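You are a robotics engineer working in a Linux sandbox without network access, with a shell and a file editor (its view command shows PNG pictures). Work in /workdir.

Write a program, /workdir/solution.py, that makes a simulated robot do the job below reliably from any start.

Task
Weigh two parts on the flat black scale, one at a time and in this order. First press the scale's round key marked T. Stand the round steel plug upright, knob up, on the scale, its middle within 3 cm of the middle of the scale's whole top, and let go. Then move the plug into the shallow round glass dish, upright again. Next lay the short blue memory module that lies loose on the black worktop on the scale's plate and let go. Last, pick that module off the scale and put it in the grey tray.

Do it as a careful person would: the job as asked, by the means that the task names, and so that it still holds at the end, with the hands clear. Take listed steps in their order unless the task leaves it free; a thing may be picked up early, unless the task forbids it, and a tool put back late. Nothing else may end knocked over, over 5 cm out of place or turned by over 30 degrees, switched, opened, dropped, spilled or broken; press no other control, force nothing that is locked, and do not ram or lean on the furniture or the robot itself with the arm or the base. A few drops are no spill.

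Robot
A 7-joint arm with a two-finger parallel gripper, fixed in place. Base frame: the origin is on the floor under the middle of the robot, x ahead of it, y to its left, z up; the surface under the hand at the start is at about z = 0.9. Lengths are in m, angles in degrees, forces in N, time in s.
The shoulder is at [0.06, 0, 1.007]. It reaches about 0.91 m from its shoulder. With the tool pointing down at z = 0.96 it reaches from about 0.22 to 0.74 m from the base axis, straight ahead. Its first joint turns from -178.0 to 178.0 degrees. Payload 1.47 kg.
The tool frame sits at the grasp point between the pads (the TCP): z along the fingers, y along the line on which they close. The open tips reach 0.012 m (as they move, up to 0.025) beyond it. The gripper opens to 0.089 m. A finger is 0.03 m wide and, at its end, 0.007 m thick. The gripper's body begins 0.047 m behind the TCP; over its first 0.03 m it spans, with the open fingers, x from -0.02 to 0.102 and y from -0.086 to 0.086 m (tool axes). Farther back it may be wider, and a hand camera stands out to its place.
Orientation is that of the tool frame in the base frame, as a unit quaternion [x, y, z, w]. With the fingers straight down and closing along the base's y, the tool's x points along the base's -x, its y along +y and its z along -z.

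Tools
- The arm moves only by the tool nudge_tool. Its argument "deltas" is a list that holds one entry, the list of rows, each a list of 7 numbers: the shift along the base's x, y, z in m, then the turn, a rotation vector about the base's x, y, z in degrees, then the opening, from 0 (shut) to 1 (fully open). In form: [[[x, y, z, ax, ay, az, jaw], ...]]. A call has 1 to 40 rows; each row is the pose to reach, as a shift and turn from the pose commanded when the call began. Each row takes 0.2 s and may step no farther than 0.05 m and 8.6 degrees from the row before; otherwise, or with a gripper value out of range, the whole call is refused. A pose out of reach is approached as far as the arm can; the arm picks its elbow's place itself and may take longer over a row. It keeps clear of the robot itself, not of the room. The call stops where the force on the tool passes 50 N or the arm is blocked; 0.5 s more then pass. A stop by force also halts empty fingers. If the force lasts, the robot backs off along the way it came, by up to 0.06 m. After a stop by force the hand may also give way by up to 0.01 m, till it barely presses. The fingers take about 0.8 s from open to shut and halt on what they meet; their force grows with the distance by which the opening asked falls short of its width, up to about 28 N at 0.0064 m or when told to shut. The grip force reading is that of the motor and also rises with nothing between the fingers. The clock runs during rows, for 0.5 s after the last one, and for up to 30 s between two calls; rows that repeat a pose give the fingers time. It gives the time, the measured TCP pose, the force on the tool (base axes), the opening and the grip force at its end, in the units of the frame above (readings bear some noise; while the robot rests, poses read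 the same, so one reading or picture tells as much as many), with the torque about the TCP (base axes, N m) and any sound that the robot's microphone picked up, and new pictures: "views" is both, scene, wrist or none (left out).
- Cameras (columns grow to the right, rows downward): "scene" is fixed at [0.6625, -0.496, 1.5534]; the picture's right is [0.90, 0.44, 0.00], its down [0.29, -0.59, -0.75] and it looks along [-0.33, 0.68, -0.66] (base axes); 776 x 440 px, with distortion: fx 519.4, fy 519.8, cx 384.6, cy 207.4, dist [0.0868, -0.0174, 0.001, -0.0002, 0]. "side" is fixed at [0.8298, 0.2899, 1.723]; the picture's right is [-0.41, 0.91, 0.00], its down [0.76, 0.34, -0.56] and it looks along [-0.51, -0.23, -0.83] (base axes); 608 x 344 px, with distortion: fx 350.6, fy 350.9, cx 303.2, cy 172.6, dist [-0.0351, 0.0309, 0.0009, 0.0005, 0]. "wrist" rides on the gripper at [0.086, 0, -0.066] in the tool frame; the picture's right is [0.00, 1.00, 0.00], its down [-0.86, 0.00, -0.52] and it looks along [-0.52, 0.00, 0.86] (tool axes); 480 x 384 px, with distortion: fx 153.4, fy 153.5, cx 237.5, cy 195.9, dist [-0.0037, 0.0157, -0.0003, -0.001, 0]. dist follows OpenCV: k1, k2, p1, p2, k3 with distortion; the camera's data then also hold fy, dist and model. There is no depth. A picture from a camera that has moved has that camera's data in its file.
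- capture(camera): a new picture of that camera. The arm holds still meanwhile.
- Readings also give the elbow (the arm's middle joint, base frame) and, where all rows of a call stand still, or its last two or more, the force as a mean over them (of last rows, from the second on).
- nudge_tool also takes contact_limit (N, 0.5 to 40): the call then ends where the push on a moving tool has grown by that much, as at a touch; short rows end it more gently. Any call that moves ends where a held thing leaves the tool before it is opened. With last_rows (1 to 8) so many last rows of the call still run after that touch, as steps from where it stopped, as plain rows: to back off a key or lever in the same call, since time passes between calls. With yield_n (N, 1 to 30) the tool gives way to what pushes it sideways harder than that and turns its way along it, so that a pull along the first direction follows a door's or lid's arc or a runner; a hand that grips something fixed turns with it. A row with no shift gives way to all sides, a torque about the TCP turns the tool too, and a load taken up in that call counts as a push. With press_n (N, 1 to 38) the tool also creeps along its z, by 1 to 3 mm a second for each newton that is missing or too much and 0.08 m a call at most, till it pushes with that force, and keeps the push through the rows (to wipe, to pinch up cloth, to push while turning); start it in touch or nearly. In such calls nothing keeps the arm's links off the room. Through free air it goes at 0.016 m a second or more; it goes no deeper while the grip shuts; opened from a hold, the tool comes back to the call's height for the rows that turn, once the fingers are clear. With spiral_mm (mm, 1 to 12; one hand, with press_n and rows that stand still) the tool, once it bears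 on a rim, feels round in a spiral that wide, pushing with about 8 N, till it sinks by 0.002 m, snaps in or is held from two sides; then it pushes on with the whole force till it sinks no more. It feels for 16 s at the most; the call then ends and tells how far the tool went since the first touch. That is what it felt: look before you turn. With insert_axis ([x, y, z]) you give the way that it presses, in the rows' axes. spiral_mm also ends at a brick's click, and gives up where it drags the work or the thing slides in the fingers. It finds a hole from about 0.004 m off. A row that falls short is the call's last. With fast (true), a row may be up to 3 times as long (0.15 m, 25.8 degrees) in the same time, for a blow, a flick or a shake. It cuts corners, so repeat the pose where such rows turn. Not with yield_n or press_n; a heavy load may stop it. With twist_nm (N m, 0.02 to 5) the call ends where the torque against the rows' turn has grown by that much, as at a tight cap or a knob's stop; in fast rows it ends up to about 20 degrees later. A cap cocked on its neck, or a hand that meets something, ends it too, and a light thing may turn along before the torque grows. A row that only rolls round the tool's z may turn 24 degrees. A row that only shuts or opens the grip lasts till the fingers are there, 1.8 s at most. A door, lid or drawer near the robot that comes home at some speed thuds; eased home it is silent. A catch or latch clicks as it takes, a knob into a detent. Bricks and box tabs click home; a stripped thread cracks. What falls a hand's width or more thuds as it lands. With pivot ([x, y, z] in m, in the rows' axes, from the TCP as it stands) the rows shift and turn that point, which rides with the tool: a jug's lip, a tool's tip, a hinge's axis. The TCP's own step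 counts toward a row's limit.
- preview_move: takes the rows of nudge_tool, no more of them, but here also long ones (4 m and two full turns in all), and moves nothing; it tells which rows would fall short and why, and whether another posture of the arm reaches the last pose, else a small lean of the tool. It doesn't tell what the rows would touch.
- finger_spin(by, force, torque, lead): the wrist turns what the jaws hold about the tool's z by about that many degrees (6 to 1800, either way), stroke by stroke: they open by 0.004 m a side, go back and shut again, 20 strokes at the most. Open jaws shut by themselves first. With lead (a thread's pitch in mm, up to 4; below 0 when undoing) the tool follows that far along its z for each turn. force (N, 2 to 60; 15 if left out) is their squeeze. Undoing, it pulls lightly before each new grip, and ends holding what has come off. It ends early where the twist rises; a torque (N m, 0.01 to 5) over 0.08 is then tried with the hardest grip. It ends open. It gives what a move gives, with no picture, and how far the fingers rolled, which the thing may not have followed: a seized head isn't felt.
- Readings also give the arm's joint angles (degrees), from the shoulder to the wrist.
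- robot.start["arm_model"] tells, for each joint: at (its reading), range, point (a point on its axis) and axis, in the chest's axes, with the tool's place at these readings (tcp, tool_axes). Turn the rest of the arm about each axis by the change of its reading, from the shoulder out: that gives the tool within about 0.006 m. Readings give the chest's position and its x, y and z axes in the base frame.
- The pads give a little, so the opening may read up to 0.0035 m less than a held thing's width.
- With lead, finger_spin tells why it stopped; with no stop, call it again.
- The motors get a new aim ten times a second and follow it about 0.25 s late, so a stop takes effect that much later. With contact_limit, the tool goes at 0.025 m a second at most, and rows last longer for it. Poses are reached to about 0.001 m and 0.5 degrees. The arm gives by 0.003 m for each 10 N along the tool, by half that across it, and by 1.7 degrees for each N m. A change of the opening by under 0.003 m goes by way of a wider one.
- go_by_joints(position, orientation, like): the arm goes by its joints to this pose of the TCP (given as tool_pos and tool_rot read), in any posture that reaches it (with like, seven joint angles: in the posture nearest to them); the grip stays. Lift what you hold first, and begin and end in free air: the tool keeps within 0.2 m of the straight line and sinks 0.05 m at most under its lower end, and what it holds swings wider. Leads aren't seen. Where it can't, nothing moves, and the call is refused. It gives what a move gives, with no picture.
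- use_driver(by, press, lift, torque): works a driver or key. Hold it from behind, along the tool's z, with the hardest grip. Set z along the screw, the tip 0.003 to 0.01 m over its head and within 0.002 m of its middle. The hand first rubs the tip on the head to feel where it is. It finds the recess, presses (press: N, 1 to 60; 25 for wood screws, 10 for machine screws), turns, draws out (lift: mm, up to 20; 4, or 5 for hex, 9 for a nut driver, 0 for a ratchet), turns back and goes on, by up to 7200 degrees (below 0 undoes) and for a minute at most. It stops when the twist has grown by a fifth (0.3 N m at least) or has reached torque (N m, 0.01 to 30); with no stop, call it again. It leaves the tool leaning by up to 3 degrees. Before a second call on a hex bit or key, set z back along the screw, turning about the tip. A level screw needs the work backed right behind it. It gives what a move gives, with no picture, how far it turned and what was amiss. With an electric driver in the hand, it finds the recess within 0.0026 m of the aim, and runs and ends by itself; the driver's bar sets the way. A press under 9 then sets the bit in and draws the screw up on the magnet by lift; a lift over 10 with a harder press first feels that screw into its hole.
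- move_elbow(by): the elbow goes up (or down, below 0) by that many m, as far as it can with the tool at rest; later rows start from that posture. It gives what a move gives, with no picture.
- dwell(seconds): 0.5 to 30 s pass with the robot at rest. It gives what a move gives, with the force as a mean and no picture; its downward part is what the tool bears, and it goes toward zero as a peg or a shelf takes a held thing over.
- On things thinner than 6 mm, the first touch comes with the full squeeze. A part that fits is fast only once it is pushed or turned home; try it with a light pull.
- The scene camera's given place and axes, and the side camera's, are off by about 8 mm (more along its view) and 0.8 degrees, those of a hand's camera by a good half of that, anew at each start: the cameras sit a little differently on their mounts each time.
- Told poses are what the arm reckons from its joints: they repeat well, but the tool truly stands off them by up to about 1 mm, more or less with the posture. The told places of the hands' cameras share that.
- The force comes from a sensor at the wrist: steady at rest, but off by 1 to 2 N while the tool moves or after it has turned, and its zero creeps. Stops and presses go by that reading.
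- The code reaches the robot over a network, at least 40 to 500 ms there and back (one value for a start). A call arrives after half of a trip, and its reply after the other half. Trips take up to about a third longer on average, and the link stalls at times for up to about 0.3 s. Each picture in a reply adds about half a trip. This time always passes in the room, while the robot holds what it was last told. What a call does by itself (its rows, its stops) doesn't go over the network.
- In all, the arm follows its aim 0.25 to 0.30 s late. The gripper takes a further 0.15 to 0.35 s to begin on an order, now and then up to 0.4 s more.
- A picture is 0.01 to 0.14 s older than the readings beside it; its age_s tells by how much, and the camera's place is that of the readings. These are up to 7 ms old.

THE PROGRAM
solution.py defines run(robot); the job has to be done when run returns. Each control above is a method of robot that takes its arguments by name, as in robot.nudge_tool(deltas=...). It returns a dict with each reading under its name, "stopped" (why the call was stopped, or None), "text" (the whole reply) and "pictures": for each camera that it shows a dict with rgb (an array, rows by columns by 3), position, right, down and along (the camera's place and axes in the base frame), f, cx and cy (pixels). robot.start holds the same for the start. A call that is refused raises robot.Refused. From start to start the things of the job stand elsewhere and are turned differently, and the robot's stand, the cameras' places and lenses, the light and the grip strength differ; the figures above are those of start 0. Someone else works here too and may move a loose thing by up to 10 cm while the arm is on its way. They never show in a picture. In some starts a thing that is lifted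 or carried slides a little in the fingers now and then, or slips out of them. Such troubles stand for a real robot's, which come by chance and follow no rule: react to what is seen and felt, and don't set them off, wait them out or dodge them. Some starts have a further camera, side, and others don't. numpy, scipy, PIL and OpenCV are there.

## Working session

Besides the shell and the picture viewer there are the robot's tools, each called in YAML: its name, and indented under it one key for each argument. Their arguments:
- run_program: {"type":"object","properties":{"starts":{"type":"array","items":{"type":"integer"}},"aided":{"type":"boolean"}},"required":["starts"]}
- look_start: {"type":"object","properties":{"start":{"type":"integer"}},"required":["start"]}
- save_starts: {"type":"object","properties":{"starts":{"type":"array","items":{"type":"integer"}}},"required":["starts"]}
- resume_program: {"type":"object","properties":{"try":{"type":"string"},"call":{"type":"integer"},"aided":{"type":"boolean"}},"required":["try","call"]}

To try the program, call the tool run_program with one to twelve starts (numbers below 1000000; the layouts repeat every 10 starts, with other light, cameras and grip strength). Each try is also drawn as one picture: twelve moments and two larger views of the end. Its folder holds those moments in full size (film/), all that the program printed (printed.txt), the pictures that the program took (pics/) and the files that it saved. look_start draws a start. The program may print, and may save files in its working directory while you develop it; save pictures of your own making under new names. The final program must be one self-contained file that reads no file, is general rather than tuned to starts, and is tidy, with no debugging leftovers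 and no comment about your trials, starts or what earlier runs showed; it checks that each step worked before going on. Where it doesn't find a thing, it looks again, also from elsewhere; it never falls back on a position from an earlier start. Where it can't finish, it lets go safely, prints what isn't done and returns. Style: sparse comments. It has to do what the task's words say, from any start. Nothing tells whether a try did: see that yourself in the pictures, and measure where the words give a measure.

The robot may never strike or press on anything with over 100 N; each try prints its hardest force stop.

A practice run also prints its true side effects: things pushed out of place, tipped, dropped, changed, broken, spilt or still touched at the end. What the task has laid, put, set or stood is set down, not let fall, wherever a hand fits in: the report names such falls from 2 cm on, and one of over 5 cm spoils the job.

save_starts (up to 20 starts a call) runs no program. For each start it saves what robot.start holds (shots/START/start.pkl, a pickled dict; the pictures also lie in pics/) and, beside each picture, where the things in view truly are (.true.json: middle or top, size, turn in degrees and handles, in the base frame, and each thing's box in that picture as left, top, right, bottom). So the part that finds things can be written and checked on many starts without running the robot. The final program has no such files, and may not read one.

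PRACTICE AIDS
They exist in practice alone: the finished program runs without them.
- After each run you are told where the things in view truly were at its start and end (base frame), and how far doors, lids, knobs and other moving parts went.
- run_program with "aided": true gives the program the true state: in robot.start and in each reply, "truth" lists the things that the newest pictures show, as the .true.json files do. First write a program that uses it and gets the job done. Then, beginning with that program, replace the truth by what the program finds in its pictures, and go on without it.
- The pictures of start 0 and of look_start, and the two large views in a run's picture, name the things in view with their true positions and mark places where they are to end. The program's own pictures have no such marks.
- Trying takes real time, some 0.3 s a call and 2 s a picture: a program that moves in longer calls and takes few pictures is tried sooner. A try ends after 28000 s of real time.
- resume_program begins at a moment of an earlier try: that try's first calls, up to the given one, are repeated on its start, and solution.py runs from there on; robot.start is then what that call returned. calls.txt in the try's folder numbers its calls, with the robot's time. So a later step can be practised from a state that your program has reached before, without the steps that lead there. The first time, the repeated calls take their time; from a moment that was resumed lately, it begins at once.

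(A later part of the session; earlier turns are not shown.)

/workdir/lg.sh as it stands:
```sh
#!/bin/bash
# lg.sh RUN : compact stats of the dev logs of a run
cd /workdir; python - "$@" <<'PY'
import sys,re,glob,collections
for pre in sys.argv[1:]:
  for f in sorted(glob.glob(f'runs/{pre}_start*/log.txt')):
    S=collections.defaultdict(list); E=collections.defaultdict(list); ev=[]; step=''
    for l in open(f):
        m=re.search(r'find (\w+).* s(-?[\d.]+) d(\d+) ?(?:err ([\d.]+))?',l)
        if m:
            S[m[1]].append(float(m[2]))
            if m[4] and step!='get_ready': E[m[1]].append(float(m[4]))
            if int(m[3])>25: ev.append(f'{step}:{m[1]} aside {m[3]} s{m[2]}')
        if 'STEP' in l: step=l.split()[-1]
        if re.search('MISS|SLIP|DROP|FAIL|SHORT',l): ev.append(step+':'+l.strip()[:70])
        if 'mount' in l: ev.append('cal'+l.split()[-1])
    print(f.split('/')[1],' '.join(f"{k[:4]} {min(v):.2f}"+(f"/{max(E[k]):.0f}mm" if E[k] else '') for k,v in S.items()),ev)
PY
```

run_program:
  starts: [30,31,32,33,34,35,36,37,38,39]

```text
start 30: the program ran to its end; ended at 288 s after 125 calls; force stops 0; side effects: none; picture: runs/028_start30/film.png
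truly, at the start (base frame, m): bench scale tare button middle [0.579, -0.135, 0.919], slid to -0.0 (shut 0.0, open 0.002); plug middle [0.38, 0.026, 0.913], turned -108.0 degrees; bench scale pan top [0.614, -0.022, 0.918], turned -45.0 degrees; glass dish middle [0.362, 0.291, 0.907], turned 13.0 degrees; laptop memory module middle [0.596, 0.233, 0.905], turned 117.0 degrees; laptop tray middle [0.476, 0.162, 0.916], turned 146.0 degrees; white vent plug middle [0.502, 0.5, 1.034], turned -45.0 degrees; thick silicone tubing middle [0.603, 0.425, 1.087]; blue ported cap middle [0.512, 0.501, 0.976], turned -45.0 degrees; white vent plug middle [0.459, 0.53, 1.014], turned -45.0 degrees; luer collar middle [0.596, 0.471, 1.078], turned -100.0 degrees; bluish PTFE tubing middle [0.462, 0.554, 1.057]; luer collar middle [0.495, 0.56, 1.08], turned -105.0 degrees; flow cell middle [0.527, 0.418, 0.943], turned -66.0 degrees; bluish PTFE tubing middle [0.62, 0.45, 1.075]; memory module middle [0.422, 0.48, 0.933], turned -71.0 degrees
truly, at the end (base frame, m): bench scale tare button middle [0.579, -0.135, 0.919], slid to -0.0 (shut 0.0, open 0.002); plug middle [0.355, 0.299, 0.917], turned -58.0 degrees; bench scale pan top [0.614, -0.022, 0.918], turned -45.0 degrees; glass dish middle [0.355, 0.298, 0.907], turned 13.0 degrees; laptop memory module middle [0.439, 0.185, 0.906], turned 146.0 degrees; laptop tray middle [0.476, 0.162, 0.916], turned 146.0 degrees; laptop memory module middle [0.516, 0.158, 0.905], turned 153.0 degrees; memory module middle [0.591, 0.254, 0.901], turned -54.0 degrees; memory module middle [0.599, 0.297, 0.901], turned -54.0 degrees; flow cell middle [0.527, 0.418, 0.943], turned -66.0 degrees; thick silicone tubing middle [0.688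, 0.308, 0.969]; luer collar middle [0.641, 0.394, 1.007], turned -49.0 degrees; thick silicone tubing middle [0.631, 0.386, 0.937]; white vent plug middle [0.589, 0.452, 1.008], turned -45.0 degrees; bench scale middle [0.601, -0.035, 0.909], turned -45.0 degrees; thick silicone tubing middle [0.659, 0.407, 0.978]
truly, parts that move: bench scale tare button slides from 0 (shut) to 2 (open) mm: -0 at the start, -0 to 1.5 on the way, -0 at the end; white tube clamp turns from 0 (shut) to 60 (open) degrees: -0 at the start, -0 to -0 on the way, -0 at the end; pump power switch turns from -14 (shut) to 14 (open) degrees: 14 at the start, 14 to 14 on the way, 14 at the end; right reagent cupboard door turns from 0 (shut) to 108 (open) degrees: 0 at the start, 0 to 0 on the way, 0 at the end; pump speed dial turns from 0 (shut) to 270 (open) degrees: 129.6 at the start, 129.6 to 129.6 on the way, 129.6 at the end; tube clamp catch slides from 0 (shut) to 5 (open) mm: -0 at the start, -0 to -0 on the way, -0 at the end; reverse key slides from 0 (shut) to 2 (open) mm: -0 at the start, -0 to -0 on the way, -0 at the end; zero key slides from 0 (shut) to 2 (open) mm: -0 at the start, -0 to -0 on the way, -0 at the end
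All steps are done.

start 31: the program ran to its end; ended at 293 s after 122 calls; force stops 0; side effects: none; picture: runs/028_start31/film.png
truly, at the start (base frame, m): bench scale tare button middle [0.614, -0.029, 0.919], slid to -0.0 (shut 0.0, open 0.002); plug middle [0.37, 0.174, 0.913], turned 146.0 degrees; bench scale pan top [0.649, 0.084, 0.918], turned -45.0 degrees; glass dish middle [0.209, 0.327, 0.907], turned 162.0 degrees; laptop memory module middle [0.631, 0.339, 0.905], turned 117.0 degrees; laptop tray middle [0.45, 0.293, 0.916], turned 147.0 degrees; laptop memory module middle [0.49, 0.289, 0.905], turned 154.0 degrees; luer collar middle [0.647, 0.513, 1.136], turned -46.0 degrees; thick silicone tubing middle [0.638, 0.531, 1.087]; memory module middle [0.63, 0.362, 0.902], turned -54.0 degrees; thin PTFE tubing middle [0.717, 0.479, 1.154]; bench scale middle [0.636, 0.071, 0.909], turned -45.0 degrees; memory module middle [0.634, 0.403, 0.901], turned -54.0 degrees; flow cell middle [0.563, 0.524, 0.943], turned -66.0 degrees; white vent plug middle [0.537, 0.606, 1.034], turned -45.0 degrees; thick silicone tubing middle [0.675, 0.529, 1.056]
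truly, at the end (base frame, m): bench scale tare button middle [0.614, -0.029, 0.919], slid to -0.0 (shut 0.0, open 0.002); plug middle [0.205, 0.333, 0.917], turned 171.0 degrees; bench scale pan top [0.649, 0.084, 0.918], turned -45.0 degrees; glass dish middle [0.205, 0.333, 0.907], turned 164.0 degrees; laptop memory module middle [0.438, 0.286, 0.906], turned 112.0 degrees; laptop tray middle [0.45, 0.293, 0.916], turned 147.0 degrees; laptop memory module middle [0.49, 0.289, 0.905], turned 154.0 degrees; memory module middle [0.627, 0.36, 0.901], turned -54.0 degrees; memory module middle [0.634, 0.403, 0.901], turned -54.0 degrees; flow cell middle [0.563, 0.524, 0.943], turned -66.0 degrees; thin PTFE tubing middle [0.607, 0.499, 0.972]; memory module middle [0.458, 0.586, 0.933], turned -71.0 degrees; memory module middle [0.467, 0.591, 0.92], turned -71.0 degrees; thick silicone tubing middle [0.666, 0.492, 0.937]; thick silicone tubing middle [0.638, 0.531, 1.087]; slotted board rack middle [0.453, 0.6, 0.915], turned -71.0 degrees
truly, parts that move: bench scale tare button slides from 0 (shut) to 2 (open) mm: -0 at the start, -0 to 1.5 on the way, -0 at the end; white tube clamp turns from 0 (shut) to 60 (open) degrees: -0 at the start, -0 to -0 on the way, -0 at the end; pump rotor turns from 0 (shut) to 360 (open) degrees: -0 at the start, -0 to -0 on the way, -0 at the end; right reagent cupboard door turns from 0 (shut) to 108 (open) degrees: 0 at the start, 0 to 0 on the way, 0 at the end; tube clamp catch slides from 0 (shut) to 5 (open) mm: -0 at the start, -0 to -0 on the way, -0 at the end
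SLIP [0.4532 0.2974 0.9655]
All steps are done.

start 32: the program ran to its end; ended at 289 s after 124 calls; force stops 0; side effects: laptop memory module was let fall 3 cm into its place; picture: runs/028_start32/film.png
truly, at the start (base frame, m): bench scale tare button middle [0.615, -0.099, 0.919], slid to -0.0 (shut 0.0, open 0.002); plug middle [0.403, 0.038, 0.913], turned -64.0 degrees; bench scale pan top [0.649, 0.013, 0.918], turned -45.0 degrees; glass dish middle [0.352, 0.126, 0.907], turned 137.0 degrees; laptop memory module middle [0.631, 0.268, 0.905], turned 117.0 degrees; laptop tray middle [0.425, 0.241, 0.916], turned -45.0 degrees; laptop memory module middle [0.386, 0.253, 0.905], turned -38.0 degrees; bench scale middle [0.636, 0.0, 0.909], turned -45.0 degrees; memory module middle [0.63, 0.291, 0.902], turned -54.0 degrees; memory module middle [0.634, 0.332, 0.901], turned -54.0 degrees; thin PTFE tubing middle [0.607, 0.428, 0.972]; luer collar middle [0.647, 0.443, 1.136], turned -46.0 degrees; luer socket middle [0.65, 0.442, 1.145], turned -46.0 degrees; luer socket middle [0.64, 0.439, 1.048], turned -38.0 degrees; luer collar middle [0.642, 0.444, 1.056], turned -38.0 degrees; flow cell middle [0.563, 0.453, 0.943], turned -66.0 degrees
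truly, at the end (base frame, m): bench scale tare button middle [0.615, -0.099, 0.919], slid to -0.0 (shut 0.0, open 0.002); plug middle [0.347, 0.13, 0.917], turned -12.0 degrees; bench scale pan top [0.649, 0.013, 0.918], turned -45.0 degrees; glass dish middle [0.347, 0.13, 0.907], turned 137.0 degrees; laptop memory module middle [0.438, 0.216, 0.907], turned 166.0 degrees; laptop tray middle [0.425, 0.241, 0.916], turned -45.0 degrees; laptop memory module middle [0.386, 0.253, 0.905], turned -38.0 degrees; memory module middle [0.626, 0.29, 0.902], turned -54.0 degrees; memory module middle [0.634, 0.332, 0.901], turned -54.0 degrees; flow cell middle [0.563, 0.453, 0.943], turned -66.0 degrees; thin PTFE tubing middle [0.607, 0.428, 0.972]; memory module middle [0.458, 0.515, 0.933], turned -71.0 degrees; luer socket middle [0.64, 0.439, 1.048], turned -38.0 degrees; luer collar middle [0.642, 0.444, 1.056], turned -38.0 degrees; memory module middle [0.467, 0.521, 0.92], turned -71.0 degrees; memory module middle [0.442, 0.527, 0.919], turned -71.0 degrees
truly, parts that move: bench scale tare button slides from 0 (shut) to 2 (open) mm: -0 at the start, -0 to 1.5 on the way, -0 at the end; white tube clamp turns from 0 (shut) to 60 (open) degrees: -0 at the start, -0 to -0 on the way, -0 at the end; right reagent cupboard door turns from 0 (shut) to 108 (open) degrees: 0 at the start, 0 to 0 on the way, 0 at the end; tube clamp catch slides from 0 (shut) to 5 (open) mm: -0 at the start, -0 to -0 on the way, -0 at the end
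SLIP [0.4412 0.2152 0.9672]
All steps are done.

start 33: the program ran to its end; ended at 316 s after 125 calls; force stops 0; side effects: none; picture: runs/028_start33/film.png
truly, at the start (base frame, m): bench scale tare button middle [0.65, -0.064, 0.919], slid to -0.0 (shut 0.0, open 0.002); plug middle [0.501, 0.059, 0.913], turned -129.0 degrees; bench scale pan top [0.684, 0.048, 0.918], turned -45.0 degrees; glass dish middle [0.334, 0.26, 0.907], turned -64.0 degrees; laptop memory module middle [0.667, 0.303, 0.905], turned 117.0 degrees; laptop tray middle [0.516, 0.219, 0.916], turned -45.0 degrees; laptop memory module middle [0.478, 0.231, 0.905], turned -38.0 degrees
truly, at the end (base frame, m): bench scale tare button middle [0.65, -0.064, 0.919], slid to -0.0 (shut 0.0, open 0.002); plug middle [0.328, 0.266, 0.917], turned -81.0 degrees; bench scale pan top [0.684, 0.048, 0.918], turned -45.0 degrees; glass dish middle [0.328, 0.266, 0.907], turned -64.0 degrees; laptop memory module middle [0.545, 0.188, 0.906], turned 136.0 degrees; laptop tray middle [0.516, 0.219, 0.916], turned -45.0 degrees; laptop memory module middle [0.478, 0.231, 0.905], turned -38.0 degrees; memory module middle [0.662, 0.325, 0.901], turned -54.0 degrees; memory module middle [0.669, 0.367, 0.901], turned -54.0 degrees; thin PTFE tubing middle [0.643, 0.464, 0.972]; flow cell middle [0.598, 0.489, 0.943], turned -67.0 degrees; thick silicone tubing middle [0.758, 0.379, 0.969]; bench scale middle [0.672, 0.035, 0.909], turned -45.0 degrees; luer collar middle [0.712, 0.465, 1.007], turned -49.0 degrees; luer socket middle [0.715, 0.466, 1.016], turned -49.0 degrees; thick silicone tubing middle [0.673, 0.496, 1.087]
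truly, parts that move: bench scale tare button slides from 0 (shut) to 2 (open) mm: -0 at the start, -0 to 1.5 on the way, -0 at the end; white tube clamp turns from 0 (shut) to 60 (open) degrees: -0 at the start, -0 to -0 on the way, -0 at the end; pump power switch turns from -14 (shut) to 14 (open) degrees: 14 at the start, 14 to 14 on the way, 14 at the end; max key slides from 0 (shut) to 2 (open) mm: -0 at the start, -0 to -0 on the way, -0 at the end; tube clamp catch slides from 0 (shut) to 5 (open) mm: -0 at the start, -0 to -0 on the way, -0 at the end; run key slides from 0 (shut) to 2 (open) mm: -0 at the start, -0 to -0 on the way, -0 at the end
All steps are done.

start 34: the program ran to its end; ended at 310 s after 125 calls; force stops 0; side effects: none; picture: runs/028_start34/film.png
truly, at the start (base frame, m): bench scale tare button middle [0.615, -0.17, 0.919], slid to -0.0 (shut 0.0, open 0.002); plug middle [0.418, -0.019, 0.913], turned 57.0 degrees; bench scale pan top [0.649, -0.058, 0.918], turned -45.0 degrees; glass dish middle [0.268, 0.231, 0.907], turned -164.0 degrees; laptop memory module middle [0.631, 0.198, 0.905], turned 117.0 degrees; laptop tray middle [0.496, 0.127, 0.916], turned -26.0 degrees; laptop memory module middle [0.455, 0.126, 0.905], turned -19.0 degrees; luer collar middle [0.647, 0.372, 1.136], turned -46.0 degrees; thick silicone tubing middle [0.638, 0.39, 1.087]; luer collar middle [0.642, 0.373, 1.056], turned -38.0 degrees; thin PTFE tubing middle [0.717, 0.337, 1.154]; memory module middle [0.63, 0.221, 0.902], turned -54.0 degrees; thin PTFE tubing middle [0.607, 0.358, 0.972]; bench scale middle [0.636, -0.07, 0.909], turned -45.0 degrees; memory module middle [0.634, 0.262, 0.901], turned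 -54.0 degrees; flow cell middle [0.563, 0.383, 0.943], turned -66.0 degrees
truly, at the end (base frame, m): bench scale tare button middle [0.615, -0.17, 0.919], slid to -0.0 (shut 0.0, open 0.002); plug middle [0.263, 0.239, 0.917], turned 116.0 degrees; bench scale pan top [0.649, -0.058, 0.918], turned -45.0 degrees; glass dish middle [0.263, 0.239, 0.907], turned -163.0 degrees; laptop memory module middle [0.53, 0.11, 0.906], turned 154.0 degrees; laptop tray middle [0.496, 0.127, 0.916], turned -26.0 degrees; laptop memory module middle [0.455, 0.126, 0.905], turned -19.0 degrees; memory module middle [0.626, 0.219, 0.901], turned -54.0 degrees; memory module middle [0.634, 0.262, 0.901], turned -54.0 degrees; thin PTFE tubing middle [0.607, 0.358, 0.972]; flow cell middle [0.563, 0.383, 0.943], turned -66.0 degrees; luer collar middle [0.642, 0.373, 1.056], turned -38.0 degrees; thick silicone tubing middle [0.723, 0.273, 0.969]; luer collar middle [0.676, 0.359, 1.007], turned -49.0 degrees; thick silicone tubing middle [0.638, 0.39, 1.087]; thick silicone tubing middle [0.666, 0.351, 0.937]
truly, parts that move: bench scale tare button slides from 0 (shut) to 2 (open) mm: -0 at the start, -0 to 1.5 on the way, -0 at the end; white tube clamp turns from 0 (shut) to 60 (open) degrees: -0 at the start, -0 to -0 on the way, -0 at the end; right reagent cupboard door turns from 0 (shut) to 108 (open) degrees: 0 at the start, 0 to 0 on the way, 0 at the end; pump power switch turns from -14 (shut) to 14 (open) degrees: 14 at the start, 14 to 14 on the way, 14 at the end; tube clamp catch slides from 0 (shut) to 5 (open) mm: -0 at the start, -0 to -0 on the way, -0 at the end
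All steps are done.

start 35: the program ran to its end; ended at 308 s after 134 calls; force stops 0; side effects: none; picture: runs/028_start35/film.png
truly, at the start (base frame, m): bench scale tare button middle [0.579, -0.135, 0.919], slid to -0.0 (shut 0.0, open 0.002); plug middle [0.344, 0.025, 0.913], turned -91.0 degrees; bench scale pan top [0.614, -0.022, 0.918], turned -45.0 degrees; glass dish middle [0.237, 0.269, 0.907], turned 66.0 degrees; laptop memory module middle [0.596, 0.233, 0.905], turned 117.0 degrees; laptop tray middle [0.466, 0.142, 0.916], turned 107.0 degrees; laptop memory module middle [0.494, 0.114, 0.905], turned 114.0 degrees; luer collar middle [0.612, 0.407, 1.136], turned -46.0 degrees; luer socket middle [0.614, 0.406, 1.145], turned -46.0 degrees; luer collar middle [0.607, 0.409, 1.056], turned -38.0 degrees; thick silicone tubing middle [0.603, 0.425, 1.087]; memory module middle [0.594, 0.256, 0.902], turned -54.0 degrees; thin PTFE tubing middle [0.572, 0.393, 0.972]; thin PTFE tubing middle [0.682, 0.373, 1.154]; memory module middle [0.598, 0.297, 0.901], turned -54.0 degrees; flow cell middle [0.527, 0.418, 0.943], turned -66.0 degrees
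truly, at the end (base frame, m): bench scale tare button middle [0.579, -0.135, 0.919], slid to -0.0 (shut 0.0, open 0.002); plug middle [0.229, 0.279, 0.917], turned -28.0 degrees; bench scale pan top [0.614, -0.022, 0.918], turned -45.0 degrees; glass dish middle [0.229, 0.279, 0.907], turned 66.0 degrees; laptop memory module middle [0.456, 0.181, 0.906], turned 108.0 degrees; laptop tray middle [0.466, 0.142, 0.916], turned 107.0 degrees; laptop memory module middle [0.495, 0.114, 0.905], turned 114.0 degrees; memory module middle [0.591, 0.254, 0.901], turned -54.0 degrees; memory module middle [0.599, 0.297, 0.901], turned -54.0 degrees; thin PTFE tubing middle [0.572, 0.393, 0.972]; thick silicone tubing middle [0.688, 0.308, 0.969]; flow cell middle [0.527, 0.418, 0.943], turned -66.0 degrees; luer collar middle [0.607, 0.409, 1.056], turned -38.0 degrees; bench scale middle [0.601, -0.035, 0.909], turned -45.0 degrees; luer collar middle [0.641, 0.394, 1.007], turned -49.0 degrees; thick silicone tubing middle [0.631, 0.386, 0.937]
truly, parts that move: bench scale tare button slides from 0 (shut) to 2 (open) mm: -0 at the start, -0 to 1.5 on the way, -0 at the end; white tube clamp turns from 0 (shut) to 60 (open) degrees: -0 at the start, -0 to -0 on the way, -0 at the end; right reagent cupboard door turns from 0 (shut) to 108 (open) degrees: 0 at the start, 0 to 0 on the way, 0 at the end; pump power switch turns from -14 (shut) to 14 (open) degrees: 14 at the start, 14 to 14 on the way, 14 at the end; tube clamp catch slides from 0 (shut) to 5 (open) mm: -0 at the start, -0 to -0 on the way, -0 at the end
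All steps are done.

start 36: the program ran to its end; ended at 326 s after 124 calls; force stops 0; side effects: none; picture: runs/028_start36/film.png
truly, at the start (base frame, m): bench scale tare button middle [0.65, -0.064, 0.919], slid to -0.0 (shut 0.0, open 0.002); plug middle [0.429, 0.079, 0.913], turned 143.0 degrees; bench scale pan top [0.684, 0.048, 0.918], turned -45.0 degrees; glass dish middle [0.291, 0.235, 0.907], turned -8.0 degrees; laptop memory module middle [0.667, 0.303, 0.905], turned 117.0 degrees; laptop tray middle [0.516, 0.219, 0.916], turned -45.0 degrees; laptop memory module middle [0.478, 0.231, 0.905], turned -38.0 degrees; memory module middle [0.493, 0.551, 0.933], turned -71.0 degrees; white vent plug middle [0.53, 0.601, 1.014], turned -45.0 degrees; white vent plug middle [0.573, 0.57, 1.034], turned -45.0 degrees; memory module middle [0.465, 0.566, 0.919], turned -71.0 degrees; memory module middle [0.478, 0.562, 0.919], turned -71.0 degrees; memory module middle [0.503, 0.556, 0.92], turned -71.0 degrees; blue ported cap middle [0.583, 0.571, 0.976], turned -45.0 degrees; slotted board rack middle [0.489, 0.564, 0.915], turned -71.0 degrees; blue ported cap middle [0.54, 0.611, 0.966], turned -45.0 degrees
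truly, at the end (base frame, m): bench scale tare button middle [0.65, -0.064, 0.919], slid to -0.0 (shut 0.0, open 0.002); plug middle [0.287, 0.24, 0.917], turned -174.0 degrees; bench scale pan top [0.684, 0.048, 0.918], turned -45.0 degrees; glass dish middle [0.287, 0.24, 0.907], turned -9.0 degrees; laptop memory module middle [0.543, 0.19, 0.906], turned 135.0 degrees; laptop tray middle [0.516, 0.219, 0.916], turned -45.0 degrees; laptop memory module middle [0.478, 0.231, 0.905], turned -38.0 degrees; memory module middle [0.662, 0.325, 0.901], turned -54.0 degrees; memory module middle [0.669, 0.367, 0.901], turned -54.0 degrees; thin PTFE tubing middle [0.643, 0.464, 0.972]; flow cell middle [0.598, 0.489, 0.943], turned -67.0 degrees; luer socket middle [0.676, 0.474, 1.048], turned -39.0 degrees; luer collar middle [0.678, 0.479, 1.056], turned -39.0 degrees; thick silicone tubing middle [0.758, 0.379, 0.969]; bench scale middle [0.672, 0.035, 0.909], turned -45.0 degrees; luer collar middle [0.712, 0.465, 1.007], turned -49.0 degrees
truly, parts that move: bench scale tare button slides from 0 (shut) to 2 (open) mm: -0 at the start, -0 to 1.5 on the way, -0 at the end; white tube clamp turns from 0 (shut) to 60 (open) degrees: -0 at the start, -0 to -0 on the way, -0 at the end; pump power switch turns from -14 (shut) to 14 (open) degrees: 14 at the start, 14 to 14 on the way, 14 at the end; right reagent cupboard door turns from 0 (shut) to 108 (open) degrees: 0 at the start, 0 to 0 on the way, 0 at the end; tube clamp catch slides from 0 (shut) to 5 (open) mm: -0 at the start, -0 to -0 on the way, -0 at the end; pump speed dial turns from 0 (shut) to 270 (open) degrees: 129.6 at the start, 129.6 to 129.6 on the way, 129.6 at the end; run key slides from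 0 (shut) to 2 (open) mm: -0 at the start, -0 to -0 on the way, -0 at the end; reverse key slides from 0 (shut) to 2 (open) mm: -0 at the start, -0 to -0 on the way, -0 at the end
All steps are done.

start 37: the program ran to its end; ended at 491 s after 200 calls; force stops 0; side effects: none; picture: runs/028_start37/film.png
truly, at the start (base frame, m): bench scale tare button middle [0.614, -0.029, 0.919], slid to -0.0 (shut 0.0, open 0.002); plug middle [0.27, 0.231, 0.913], turned 132.0 degrees; bench scale pan top [0.649, 0.083, 0.918], turned -45.0 degrees; glass dish middle [0.39, 0.401, 0.907], turned 145.0 degrees; laptop memory module middle [0.631, 0.339, 0.905], turned 117.0 degrees; laptop tray middle [0.481, 0.255, 0.916], turned -45.0 degrees; laptop memory module middle [0.442, 0.267, 0.905], turned -38.0 degrees; memory module middle [0.458, 0.586, 0.933], turned -71.0 degrees; white vent plug middle [0.537, 0.606, 1.034], turned -45.0 degrees; white vent plug middle [0.495, 0.636, 1.014], turned -45.0 degrees; memory module middle [0.429, 0.601, 0.919], turned -71.0 degrees; memory module middle [0.442, 0.597, 0.919], turned -71.0 degrees; flow cell middle [0.563, 0.524, 0.943], turned -67.0 degrees; bluish PTFE tubing middle [0.498, 0.66, 1.057]; memory module middle [0.468, 0.591, 0.92], turned -71.0 degrees; blue ported cap middle [0.548, 0.607, 0.976], turned -45.0 degrees
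truly, at the end (base frame, m): bench scale tare button middle [0.614, -0.029, 0.919], slid to -0.0 (shut 0.0, open 0.002); plug middle [0.381, 0.411, 0.917], turned 98.0 degrees; bench scale pan top [0.649, 0.083, 0.918], turned -45.0 degrees; glass dish middle [0.381, 0.411, 0.907], turned 148.0 degrees; laptop memory module middle [0.514, 0.224, 0.906], turned 135.0 degrees; laptop tray middle [0.481, 0.255, 0.916], turned -45.0 degrees; laptop memory module middle [0.442, 0.267, 0.905], turned -38.0 degrees; memory module middle [0.627, 0.36, 0.902], turned -54.0 degrees; memory module middle [0.634, 0.403, 0.901], turned -54.0 degrees; thin PTFE tubing middle [0.607, 0.499, 0.972]; flow cell middle [0.563, 0.524, 0.943], turned -67.0 degrees; luer socket middle [0.64, 0.51, 1.048], turned -39.0 degrees; luer collar middle [0.642, 0.515, 1.056], turned -39.0 degrees; thick silicone tubing middle [0.723, 0.414, 0.969]; bench scale middle [0.636, 0.071, 0.909], turned -45.0 degrees; luer collar middle [0.676, 0.5, 1.007], turned -49.0 degrees
truly, parts that move: bench scale tare button slides from 0 (shut) to 2 (open) mm: -0 at the start, -0 to 1.5 on the way, -0 at the end; white tube clamp turns from 0 (shut) to 60 (open) degrees: -0 at the start, -0 to -0 on the way, -0 at the end; tube clamp catch slides from 0 (shut) to 5 (open) mm: -0 at the start, -0 to -0 on the way, -0 at the end; run key slides from 0 (shut) to 2 (open) mm: -0 at the start, -0 to -0 on the way, -0 at the end; max key slides from 0 (shut) to 2 (open) mm: -0 at the start, -0 to -0 on the way, -0 at the end; zero key slides from 0 (shut) to 2 (open) mm: -0 at the start, -0 to -0 on the way, -0 at the end
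SLIP [0.5138 0.2276 0.9735]
SLIP [0.6359 0.2544 0.968 ]
All steps are done.

start 38: the program ran to its end; ended at 331 s after 124 calls; force stops 0; side effects: none; picture: runs/028_start38/film.png
truly, at the start (base frame, m): bench scale tare button middle [0.685, -0.099, 0.919], slid to -0.0 (shut 0.0, open 0.002); plug middle [0.485, 0.05, 0.913], turned -34.0 degrees; bench scale pan top [0.72, 0.013, 0.918], turned -45.0 degrees; glass dish middle [0.251, 0.292, 0.907], turned -13.0 degrees; laptop memory module middle [0.702, 0.268, 0.905], turned 117.0 degrees; laptop tray middle [0.522, 0.214, 0.916], turned -40.0 degrees; bench scale middle [0.707, 0.0, 0.909], turned -45.0 degrees
truly, at the end (base frame, m): bench scale tare button middle [0.685, -0.099, 0.919], slid to -0.0 (shut 0.0, open 0.002); plug middle [0.245, 0.298, 0.917], turned 16.0 degrees; bench scale pan top [0.72, 0.013, 0.918], turned -45.0 degrees; glass dish middle [0.245, 0.298, 0.907], turned -12.0 degrees; laptop memory module middle [0.554, 0.186, 0.906], turned 140.0 degrees; laptop tray middle [0.522, 0.214, 0.916], turned -40.0 degrees; laptop memory module middle [0.483, 0.223, 0.905], turned -33.0 degrees; memory module middle [0.698, 0.29, 0.902], turned -54.0 degrees; memory module middle [0.705, 0.332, 0.901], turned -54.0 degrees; thin PTFE tubing middle [0.678, 0.429, 0.972]; flow cell middle [0.633, 0.453, 0.943], turned -66.0 degrees; luer socket middle [0.711, 0.439, 1.048], turned -38.0 degrees; luer collar middle [0.713, 0.444, 1.056], turned -38.0 degrees; memory module middle [0.528, 0.516, 0.933], turned -71.0 degrees; thick silicone tubing middle [0.709, 0.461, 1.087]; luer collar middle [0.747, 0.43, 1.007], turned -49.0 degrees
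truly, parts that move: bench scale tare button slides from 0 (shut) to 2 (open) mm: -0 at the start, -0 to 1.5 on the way, -0 at the end; white tube clamp turns from 0 (shut) to 60 (open) degrees: -0 at the start, -0 to -0 on the way, -0 at the end; pump power switch turns from -14 (shut) to 14 (open) degrees: 14 at the start, 14 to 14 on the way, 14 at the end; max key slides from 0 (shut) to 2 (open) mm: -0 at the start, -0 to -0 on the way, -0 at the end; tube clamp catch slides from 0 (shut) to 5 (open) mm: -0 at the start, -0 to -0 on the way, -0 at the end; run key slides from 0 (shut) to 2 (open) mm: -0 at the start, -0 to -0 on the way, -0 at the end; reverse key slides from 0 (shut) to 2 (open) mm: -0 at the start, -0 to -0 on the way, -0 at the end
All steps are done.

start 39: the program ran to its end; ended at 375 s after 174 calls; force stops 0; side effects: laptop memory module was let fall 4 cm into its place; picture: runs/028_start39/film.png
truly, at the start (base frame, m): bench scale tare button middle [0.579, -0.135, 0.919], slid to -0.0 (shut 0.0, open 0.002); plug middle [0.338, 0.03, 0.913], turned 30.0 degrees; bench scale pan top [0.614, -0.022, 0.918], turned -45.0 degrees; glass dish middle [0.137, 0.232, 0.907], turned 40.0 degrees; laptop memory module middle [0.596, 0.233, 0.905], turned 117.0 degrees; laptop tray middle [0.445, 0.149, 0.916], turned -45.0 degrees; laptop memory module middle [0.407, 0.161, 0.905], turned -38.0 degrees; bench scale middle [0.601, -0.035, 0.909], turned -45.0 degrees
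truly, at the end (base frame, m): bench scale tare button middle [0.579, -0.135, 0.919], slid to -0.0 (shut 0.0, open 0.002); plug middle [0.13, 0.237, 0.917], turned 76.0 degrees; bench scale pan top [0.614, -0.022, 0.918], turned -45.0 degrees; glass dish middle [0.13, 0.237, 0.907], turned 39.0 degrees; laptop memory module middle [0.458, 0.164, 0.907], turned -116.0 degrees; laptop tray middle [0.441, 0.154, 0.916], turned -47.0 degrees; laptop memory module middle [0.403, 0.164, 0.905], turned -41.0 degrees; memory module middle [0.591, 0.254, 0.902], turned -54.0 degrees; memory module middle [0.598, 0.297, 0.901], turned -54.0 degrees; thin PTFE tubing middle [0.572, 0.393, 0.972]; flow cell middle [0.527, 0.418, 0.943], turned -66.0 degrees; thick silicone tubing middle [0.688, 0.308, 0.969]; luer collar middle [0.641, 0.394, 1.007], turned -49.0 degrees; thick silicone tubing middle [0.631, 0.386, 0.937]; luer socket middle [0.644, 0.395, 1.016], turned -49.0 degrees; thick silicone tubing middle [0.603, 0.425, 1.087]
truly, parts that move: bench scale tare button slides from 0 (shut) to 2 (open) mm: -0 at the start, -0 to 1.5 on the way, -0 at the end; white tube clamp turns from 0 (shut) to 60 (open) degrees: -0 at the start, -0 to -0 on the way, -0 at the end; pump power switch turns from -14 (shut) to 14 (open) degrees: 14 at the start, 14 to 14 on the way, 14 at the end; tube clamp catch slides from 0 (shut) to 5 (open) mm: -0 at the start, -0 to -0 on the way, -0 at the end; run key slides from 0 (shut) to 2 (open) mm: -0 at the start, -0 to -0 on the way, -0 at the end
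SLIP [0.4686 0.1772 0.9648]
SLIP [0.4572 0.1663 0.9654]
All steps are done.
```

```bash
cd /workdir; ./lg.sh 028; for s in 31 32 39 37; do echo == $s; sed -n '/STEP store_module/,$p' runs/028_start$s/log.txt | cut -c1-170; done
```

```text
028_start30 scal 0.65 disp 0.85 plug 0.76 dish 0.69 tray 0.56 modu 0.47 ['cal0.08']
028_start31 scal 0.68 disp 0.97 plug 0.73 dish 0.65 tray 0.63 modu 0.49 ['cal0.17', 'store_module:[286] SLIP [0.4532 0.2974 0.9655] 0.018']
028_start32 scal 0.59 disp 0.76 plug 0.63 dish 0.40 tray 0.48 modu 0.46 ['cal0.2', 'store_module:[281] SLIP [0.4412 0.2152 0.9672] 0.018']
028_start33 scal 0.65 disp 0.87 plug 0.69 dish 0.63 tray 0.56 modu 0.50 ['cal0.18']
028_start34 scal 0.64 disp 0.85 plug 0.67 dish 0.76 tray 0.57 modu 0.50 ['cal0.09']
028_start35 scal 0.45 disp 0.66 plug 0.57 dish 0.51 tray 0.49 modu 0.45 ['cal0.2', 'weigh_plug:plug aside 48 s0.63', 'weigh_plug:plug aside 53 s0.61']
028_start36 scal 0.44 disp 0.72 plug 0.57 dish 0.46 tray 0.49 modu 0.47 ['cal0.17']
028_start37 scal 0.49 disp 0.52 plug 0.38 dish 0.62 tray 0.50 modu 0.50 ['cal0.08', 'store_plug:[140] SLIP [0.5138 0.2276 0.9735] 0.0075', 'store_plug:plug aside 97 s0.48', 'store_plug:plug aside 105 s0.52', 'weigh_module:[348] SLIP [0.6359 0.2544 0.968 ] 0.0175', 'weigh_module:module aside 26 s0.55']
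028_start38 scal 0.61 disp 0.78 plug 0.69 dish 0.76 tray 0.57 modu 0.53 ['cal0.12']
028_start39 scal 0.57 disp 0.72 plug 0.69 dish 0.62 tray 0.64 modu 0.48 ['cal0.1', 'store_module:[262] SLIP [0.4686 0.1772 0.9648] 0.0181', 'store_module:[369] SLIP [0.4572 0.1663 0.9654] 0.0181']
== 31
[236] STEP store_module
[241]   find tray [0.45  0.291 0.9  ] y147 s0.63 d0 
[245]   find module [0.649 0.083 0.918] y88 s0.65 d1 
[249]   find module [0.649 0.083 0.918] y88 s0.68 d0 
[249]   GRIP sides 0 0 88
[259]     stop stopped in row 18: the force [0.6445, 0.084, 0.946, 87.6593, -0.2026, 9.8932] tips [0.9165 0.9243]
[265]     stop stopped in row 10: the force [0.6534, 0.0823, 0.946, 87.6454, 0.0412, -9.8965] tips [0.9243 0.9166]
[272]     stop stopped in row 15: the force [0.6489, 0.0826, 0.9422, 87.5691, -0.0793, -0.0827] tips [0.9169 0.9168]
[273]     grasp 0.03
[276]     burden module 0.2
[286] SLIP [0.4532 0.2974 0.9655] 0.018
[291]   find tray [0.45  0.291 0.9  ] y147 s0.63 d0 
[293]   find module [0.438 0.287 0.903] y111 s0.55 d19 
== 32
[229] STEP store_module
[234]   find tray [0.429 0.241 0.9  ] y135 s0.58 d6 
[237]   find module [0.649 0.013 0.918] y81 s0.57 d1 
[241]   find module [0.649 0.012 0.918] y82 s0.58 d1 
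[241]   GRIP sides 0 0 82
[250]     stop stopped in row 17: the force [0.6447, 0.0117, 0.9463, 81.6998, 0.0179, 9.8388] tips [0.9169 0.9246]
[257]     stop stopped in row 10: the force [0.6525, 0.012, 0.9463, 81.6134, -0.0104, -9.8452] tips [0.9246 0.9169]
[262]     stop stopped in row 15: the force [0.6485, 0.012, 0.9421, 81.4883, 0.0, 0.0] tips [0.9168 0.9168]
[264]     grasp 0.0299
[266]     burden module 0.3
[276]   find tray [0.424 0.245 0.9  ] y135 s0.48 d6 
[281] SLIP [0.4412 0.2152 0.9672] 0.018
[287]   find tray [0.425 0.237 0.9  ] y134 s0.59 d8 
[289]   find module [0.437 0.213 0.903] y346 s0.46 d4 
== 39
[216] STEP store_module
[220]   find tray [0.443 0.153 0.9  ] y133 s0.66 d0 
[223]   find module [ 0.614 -0.024  0.918] y77 s0.65 d0 
[227]   find module [ 0.614 -0.024  0.918] y77 s0.66 d1 
[227]   GRIP sides 0 0 77
[236]     stop stopped in row 19: the force [0.6089, -0.0229, 0.9453, 76.7024, 0.0724, 9.8949] tips [0.9159 0.9236]
[242]     stop stopped in row 10: the force [0.6182, -0.0251, 0.9452, 76.6995, -0.1098, -9.574] tips [0.9234 0.9159]
[248]     stop stopped in row 16: the force [0.6133, -0.0242, 0.9418, 76.6756, 0.1987, -0.3033] tips [0.9165 0.9163]
[249]     grasp 0.03
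[251]     burden module 0.7
[262] SLIP [0.4686 0.1772 0.9648] 0.0181
[269]   find tray [0.443 0.153 0.9  ] y133 s0.64 d0 
[270]   find module [0.464 0.174 0.918] y46 s0.51 d6 
[274]   find module [0.467 0.174 0.918] y37 s0.48 d3 
[274]   GRIP sides 0 0.014 217
[290]     stop stopped in row 40: the force [0.459, 0.1623, 0.9317, 217.4775, 0.126, 10.0173] tips [0.9022 0.91  ]
[296]     stop stopped in row 10: the force [0.4519, 0.1694, 0.9316, 217.1097, -0.167, -10.2343] tips [0.91  0.902]
[301]     stop stopped in row 15: the force [0.4553, 0.1656, 0.9281, 217.4497, 0.3624, -0.0018] tips [0.9027 0.9027]
[302]     grasp 0.03
[304]     burden module -0.1
[318]     stop stopped in row 25: the force [0.616, -0.0104, 0.9422, 77.6591, -0.3048, -0.196] tips [0.9164 0.9162]
[328]   find tray [0.443 0.153 0.9  ] y133 s0.68 d0 
[330]   find module [ 0.614 -0.022  0.918] y257 s0.63 d12 
[334]   find module [ 0.614 -0.022  0.918] y257 s0.64 d0 
[334]   GRIP sides 0 0 77
[344]     stop stopped in row 19: the force [0.6098, -0.0206, 0.9453, 76.8925, -0.2531, 10.02] tips [0.9158 0.9236]
[350]     stop stopped in row 10: the force [0.6178, -0.0232, 0.9455, 76.98, 0.2269, -9.8535] tips [0.9237 0.9161]
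[355]     stop stopped in row 15: the force [0.6131, -0.0211, 0.9418, 76.926, -0.0369, 0.322] tips [0.9163 0.9166]
[357]     grasp 0.03
[359]     burden module -0.2
[369] SLIP [0.4572 0.1663 0.9654] 0.0181
[374]   find tray [0.443 0.153 0.9  ] y133 s0.66 d0 
[375]   find module [0.457 0.163 0.903] y244 s0.51 d3 
== 37
[421] STEP store_module
[425]   find tray [0.48  0.252 0.9  ] y134 s0.59 d0 
[428]   find module [0.649 0.083 0.918] y88 s0.62 d0 
[432]   find module [0.648 0.083 0.918] y88 s0.63 d1 
[432]   GRIP sides 0 0 88
[442]     stop stopped in row 18: the force [0.6442, 0.0833, 0.9461, 87.577, -0.2099, 9.8999] tips [0.9166 0.9244]
[450]     stop stopped in row 11: the force [0.6524, 0.0828, 0.9462, 87.6521, 0.1203, -9.8142] tips [0.9245 0.9168]
[456]     stop stopped in row 16: the force [0.648, 0.0829, 0.9421, 87.4865, -0.0864, 0.2414] tips [0.9166 0.9168]
[458]     grasp 0.03
[460]     burden module 0.0
[470]   find tray [0.484 0.255 0.9  ] y134 s0.50 d5 
[481]     stop stopped in row 19: the force [0.5139, 0.2244, 0.9295, 134.7161, -0.0616, -0.1499] tips [0.9037 0.9036]
[489]   find module [0.513 0.225 0.903] y134 s0.54 d1 
[491]   find tray [0.48  0.252 0.9  ] y135 s0.60 d5 
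```

View /workdir/runs/028_start39/film.png

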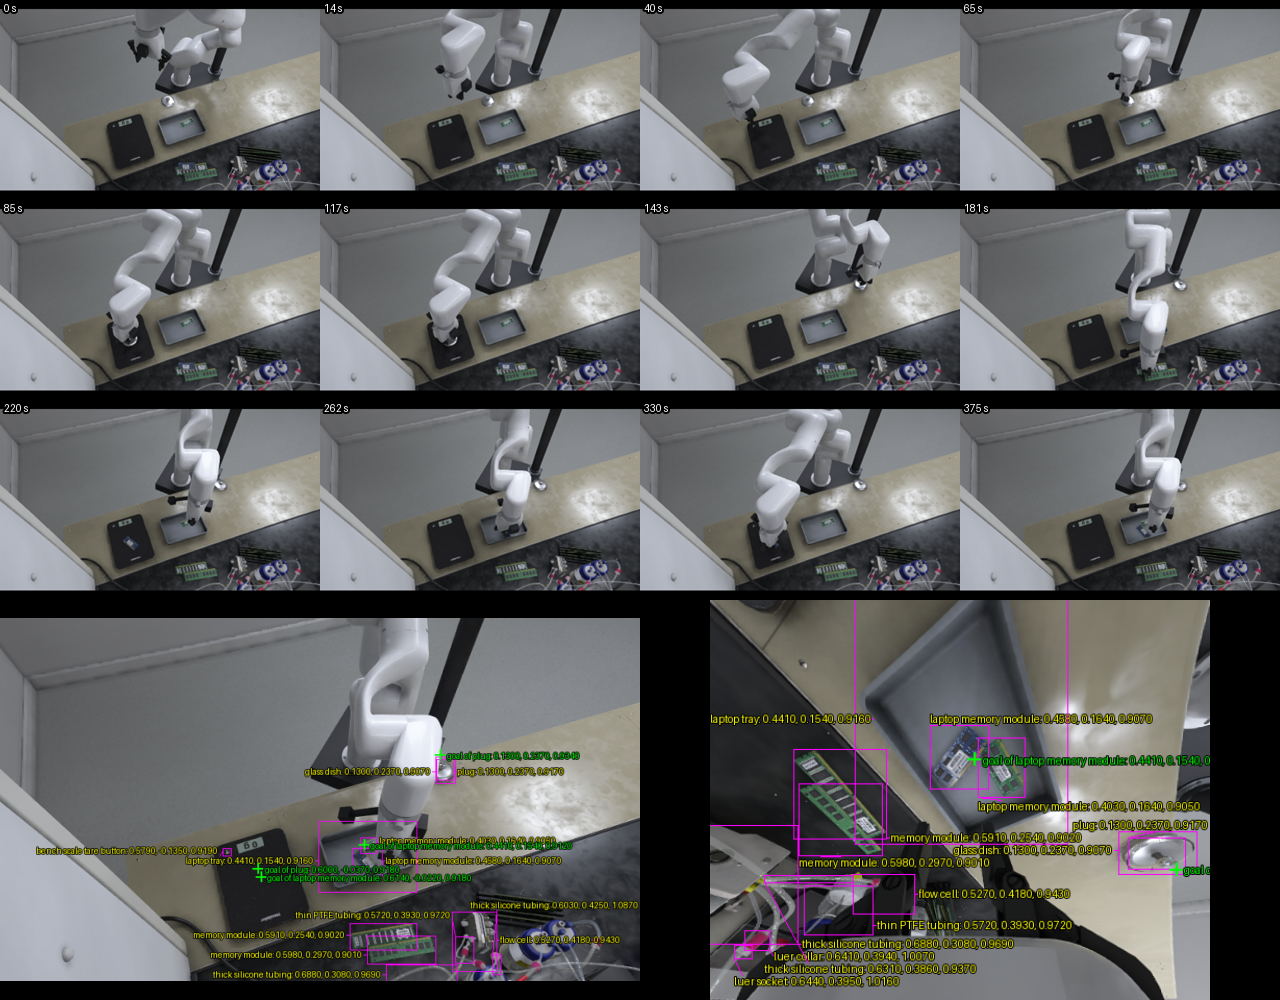

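```bash
cd /workdir && ls runs/028_start39/film; grep -n "tray" runs/028_start39/log.txt; echo; sed -n '/STEP store_plug/,/STEP store_module/p' runs/028_start37/log.txt | cut -c1-170; python - <<'E'
from PIL import Image
import glob
ims=[]
for s in (39,30):
  for f in sorted(glob.glob(f'runs/028_start{s}/film/*')):
    im=Image.open(f); ims.append((f,im.size))
print(ims[:16])
E
```

```text
00_0s.png
01_14s.png
02_40s.png
03_65s.png
04_85s.png
05_117s.png
06_143s.png
07_181s.png
08_220s.png
09_262s.png
10_330s.png
11_375s.png
36:[155]   search tray [[0.455, 0.156]]
37:[160]   find tray [0.443 0.153 0.9  ] y133 s0.67 d12 
51:[220]   find tray [0.443 0.153 0.9  ] y133 s0.66 d0 
61:[269]   find tray [0.443 0.153 0.9  ] y133 s0.64 d0 
71:[328]   find tray [0.443 0.153 0.9  ] y133 s0.68 d0 
81:[374]   find tray [0.443 0.153 0.9  ] y133 s0.66 d0 

[107] STEP store_plug
[107]   search dish [[0.386, 0.408]]
[113]   find dish [0.39  0.402 0.9  ] y0 s0.62 d7 
[117]   find plug [0.634 0.07  0.918] y0 s0.77 d1 
[121]   find plug [0.634 0.07  0.918] y0 s0.81 d1 
[130]     stop stopped in row 19: the force [0.6347, 0.0705, 0.9487, 87.0, -0.0789, -0.0832] tips [0.9239 0.9238]
[133]     grasp 0.02
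[140] SLIP [0.5138 0.2276 0.9735] 0.0075
[146]   find scale [0.575 0.011 0.9  ] y45 s0.68 d1 
[150]   find plug [0.568 0.147 0.918] y0 s0.48 d97 
[152]   find plug [0.567 0.151 0.918] y0 s0.38 d4 
[155]   find plug [0.575 0.142 0.9  ] y0 s0.52 d105 
[158]   find plug [0.568 0.153 0.9  ] y0 s0.49 d13 
[174]   search plug [[0.57, 0.15]]
[182]   find plug [0.569 0.148 0.9  ] y0 s0.39 d3 
[186]   find plug [0.576 0.151 0.9  ] y0 s0.51 d6 
[186]   LEAN 21 132 0.76 [0.57  0.148 0.9  ]
[199]     stop stopped in row 14: the force [0.5647, 0.154, 0.946, 131.9936, 0.0, 0.0] tips [0.9212 0.9212]
[201]     grasp 0.0205
[212]     stop stopped in row 14: the force [0.6352, 0.0703, 0.9663, 87.2451, 0.162, 0.0039] tips [0.9403 0.9403]
[220]   find plug [0.635 0.067 0.918] y0 s0.76 d4 
[223]   find scale [0.575 0.01  0.9  ] y45 s0.69 d1 
[228]   find dish [0.39  0.403 0.9  ] y0 s0.62 d1 
[232]   find plug [0.635 0.067 0.918] y0 s0.77 d0 
[236]   find plug [0.635 0.067 0.918] y0 s0.81 d1 
[245]     stop stopped in row 18: the force [0.6357, 0.0675, 0.9487, 86.5139, -0.162, -0.0049] tips [0.9239 0.9239]
[247]     grasp 0.02
[254]   find dish [0.39  0.402 0.9  ] y0 s0.63 d1 
[263]     stop stopped in row 20: the force [0.3811, 0.4106, 0.9478, 134.5663, -0.0443, 0.1058] tips [0.9218 0.9218]
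[275]     stop stopped in row 17: the force [0.3833, 0.4091, 0.9461, 134.5632, 4.0636, 0.0864] tips [0.9191 0.9192]
[276]     stop stopped in row 3: the force  [0.3833, 0.409, 0.9461, 134.5726, 3.6853, -0.1968] tips [0.9193 0.9192]
[287]     stop stopped in row 12: the force [0.3802, 0.4129, 0.9368, 134.8223, -0.1939, 0.1676] tips [0.9107 0.9108]
[293]   find plug [0.381 0.412 0.904] y0 s0.70 d1 
[293] STEP weigh_module
[298]   find scale [0.575 0.011 0.9  ] y45 s0.70 d1 
[298]   search tray [[0.479, 0.258]]
[302]   find tray [0.48  0.252 0.9  ] y134 s0.62 d6 
[302]   search module [[0.626, 0.346]]
[310]   find module [0.63  0.339 0.903] y116 s0.50 d8 
[316]   find module [0.63  0.339 0.902] y116 s0.50 d0 
[316]   GRIP sides 0 0 116
[327]     stop stopped in row 21: the force [0.6265, 0.3371, 0.9283, 116.0013, 0.001, 9.7411] tips [0.899  0.9065]
[333]     stop stopped in row 6: the force  [0.6325, 0.3399, 0.9306, 116.1756, -0.1557, -6.0374] tips [0.9073 0.9026]
[340]     stop stopped in row 19: the force [0.6294, 0.3382, 0.9269, 116.3436, -0.0471, 4.4226] tips [0.8996 0.9031]
[342]     grasp 0.03
[344]     burden module 0.4
[348] SLIP [0.6359 0.2544 0.968 ] 0.0175
[355]   find scale [0.575 0.01  0.9  ] y45 s0.69 d1 
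[359]   find tray [0.48  0.252 0.9  ] y135 s0.59 d0 
[362]   find module [0.638 0.28  0.903] y108 s0.55 d26 
[364]   find module [0.638 0.279 0.903] y108 s0.59 d1 
[368]   find module [0.638 0.28  0.902] y108 s0.59 d1 
[368]   GRIP sides 0 0 108
[378]     stop stopped in row 14: the force [0.6343, 0.2788, 0.932, 107.9141, -0.2227, 10.0599] tips [0.9025 0.9103]
[387]     stop stopped in row 13: the force [0.6428, 0.2801, 0.9314, 107.8098, 0.0963, -9.8693] tips [0.9096 0.902 ]
[394]     stop stopped in row 14: the force [0.6386, 0.2807, 0.9282, 107.8203, 0.1947, -0.8508] tips [0.9031 0.9024]
[395]     grasp 0.03
[397]     burden module 0.3
[408]     stop stopped in row 24: the force [0.6487, 0.0834, 0.9431, 88.2173, -0.0823, 0.0798] tips [0.9172 0.9173]
[418]   find module [0.648 0.083 0.918] y88 s0.62 d1 
[421]   find scale [0.576 0.01  0.9  ] y45 s0.67 d1 
[421] STEP store_module
[('runs/028_start39/film/00_0s.png', (640, 400)), ('runs/028_start39/film/01_14s.png', (640, 400)), ('runs/028_start39/film/02_40s.png', (640, 400)), ('runs/028_start39/film/03_65s.png', (640, 400)), ('runs/028_start39/film/04_85s.png', (640, 400)), ('runs/028_start39/film/05_117s.png', (640, 400)), ('runs/028_start39/film/06_143s.png', (640, 400)), ('runs/028_start39/film/07_181s.png', (640, 400)), ('runs/028_start39/film/08_220s.png', (640, 400)), ('runs/028_start39/film/09_262s.png', (640, 400)), ('runs/028_start39/film/10_330s.png', (640, 400)), ('runs/028_start39/film/11_375s.png', (640, 400)), ('runs/028_start30/film/00_0s.png', (640, 400)), ('runs/028_start30/film/01_17s.png', (640, 400)), ('runs/028_start30/film/02_37s.png', (640, 400)), ('runs/028_start30/film/03_63s.png', (640, 400))]
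```

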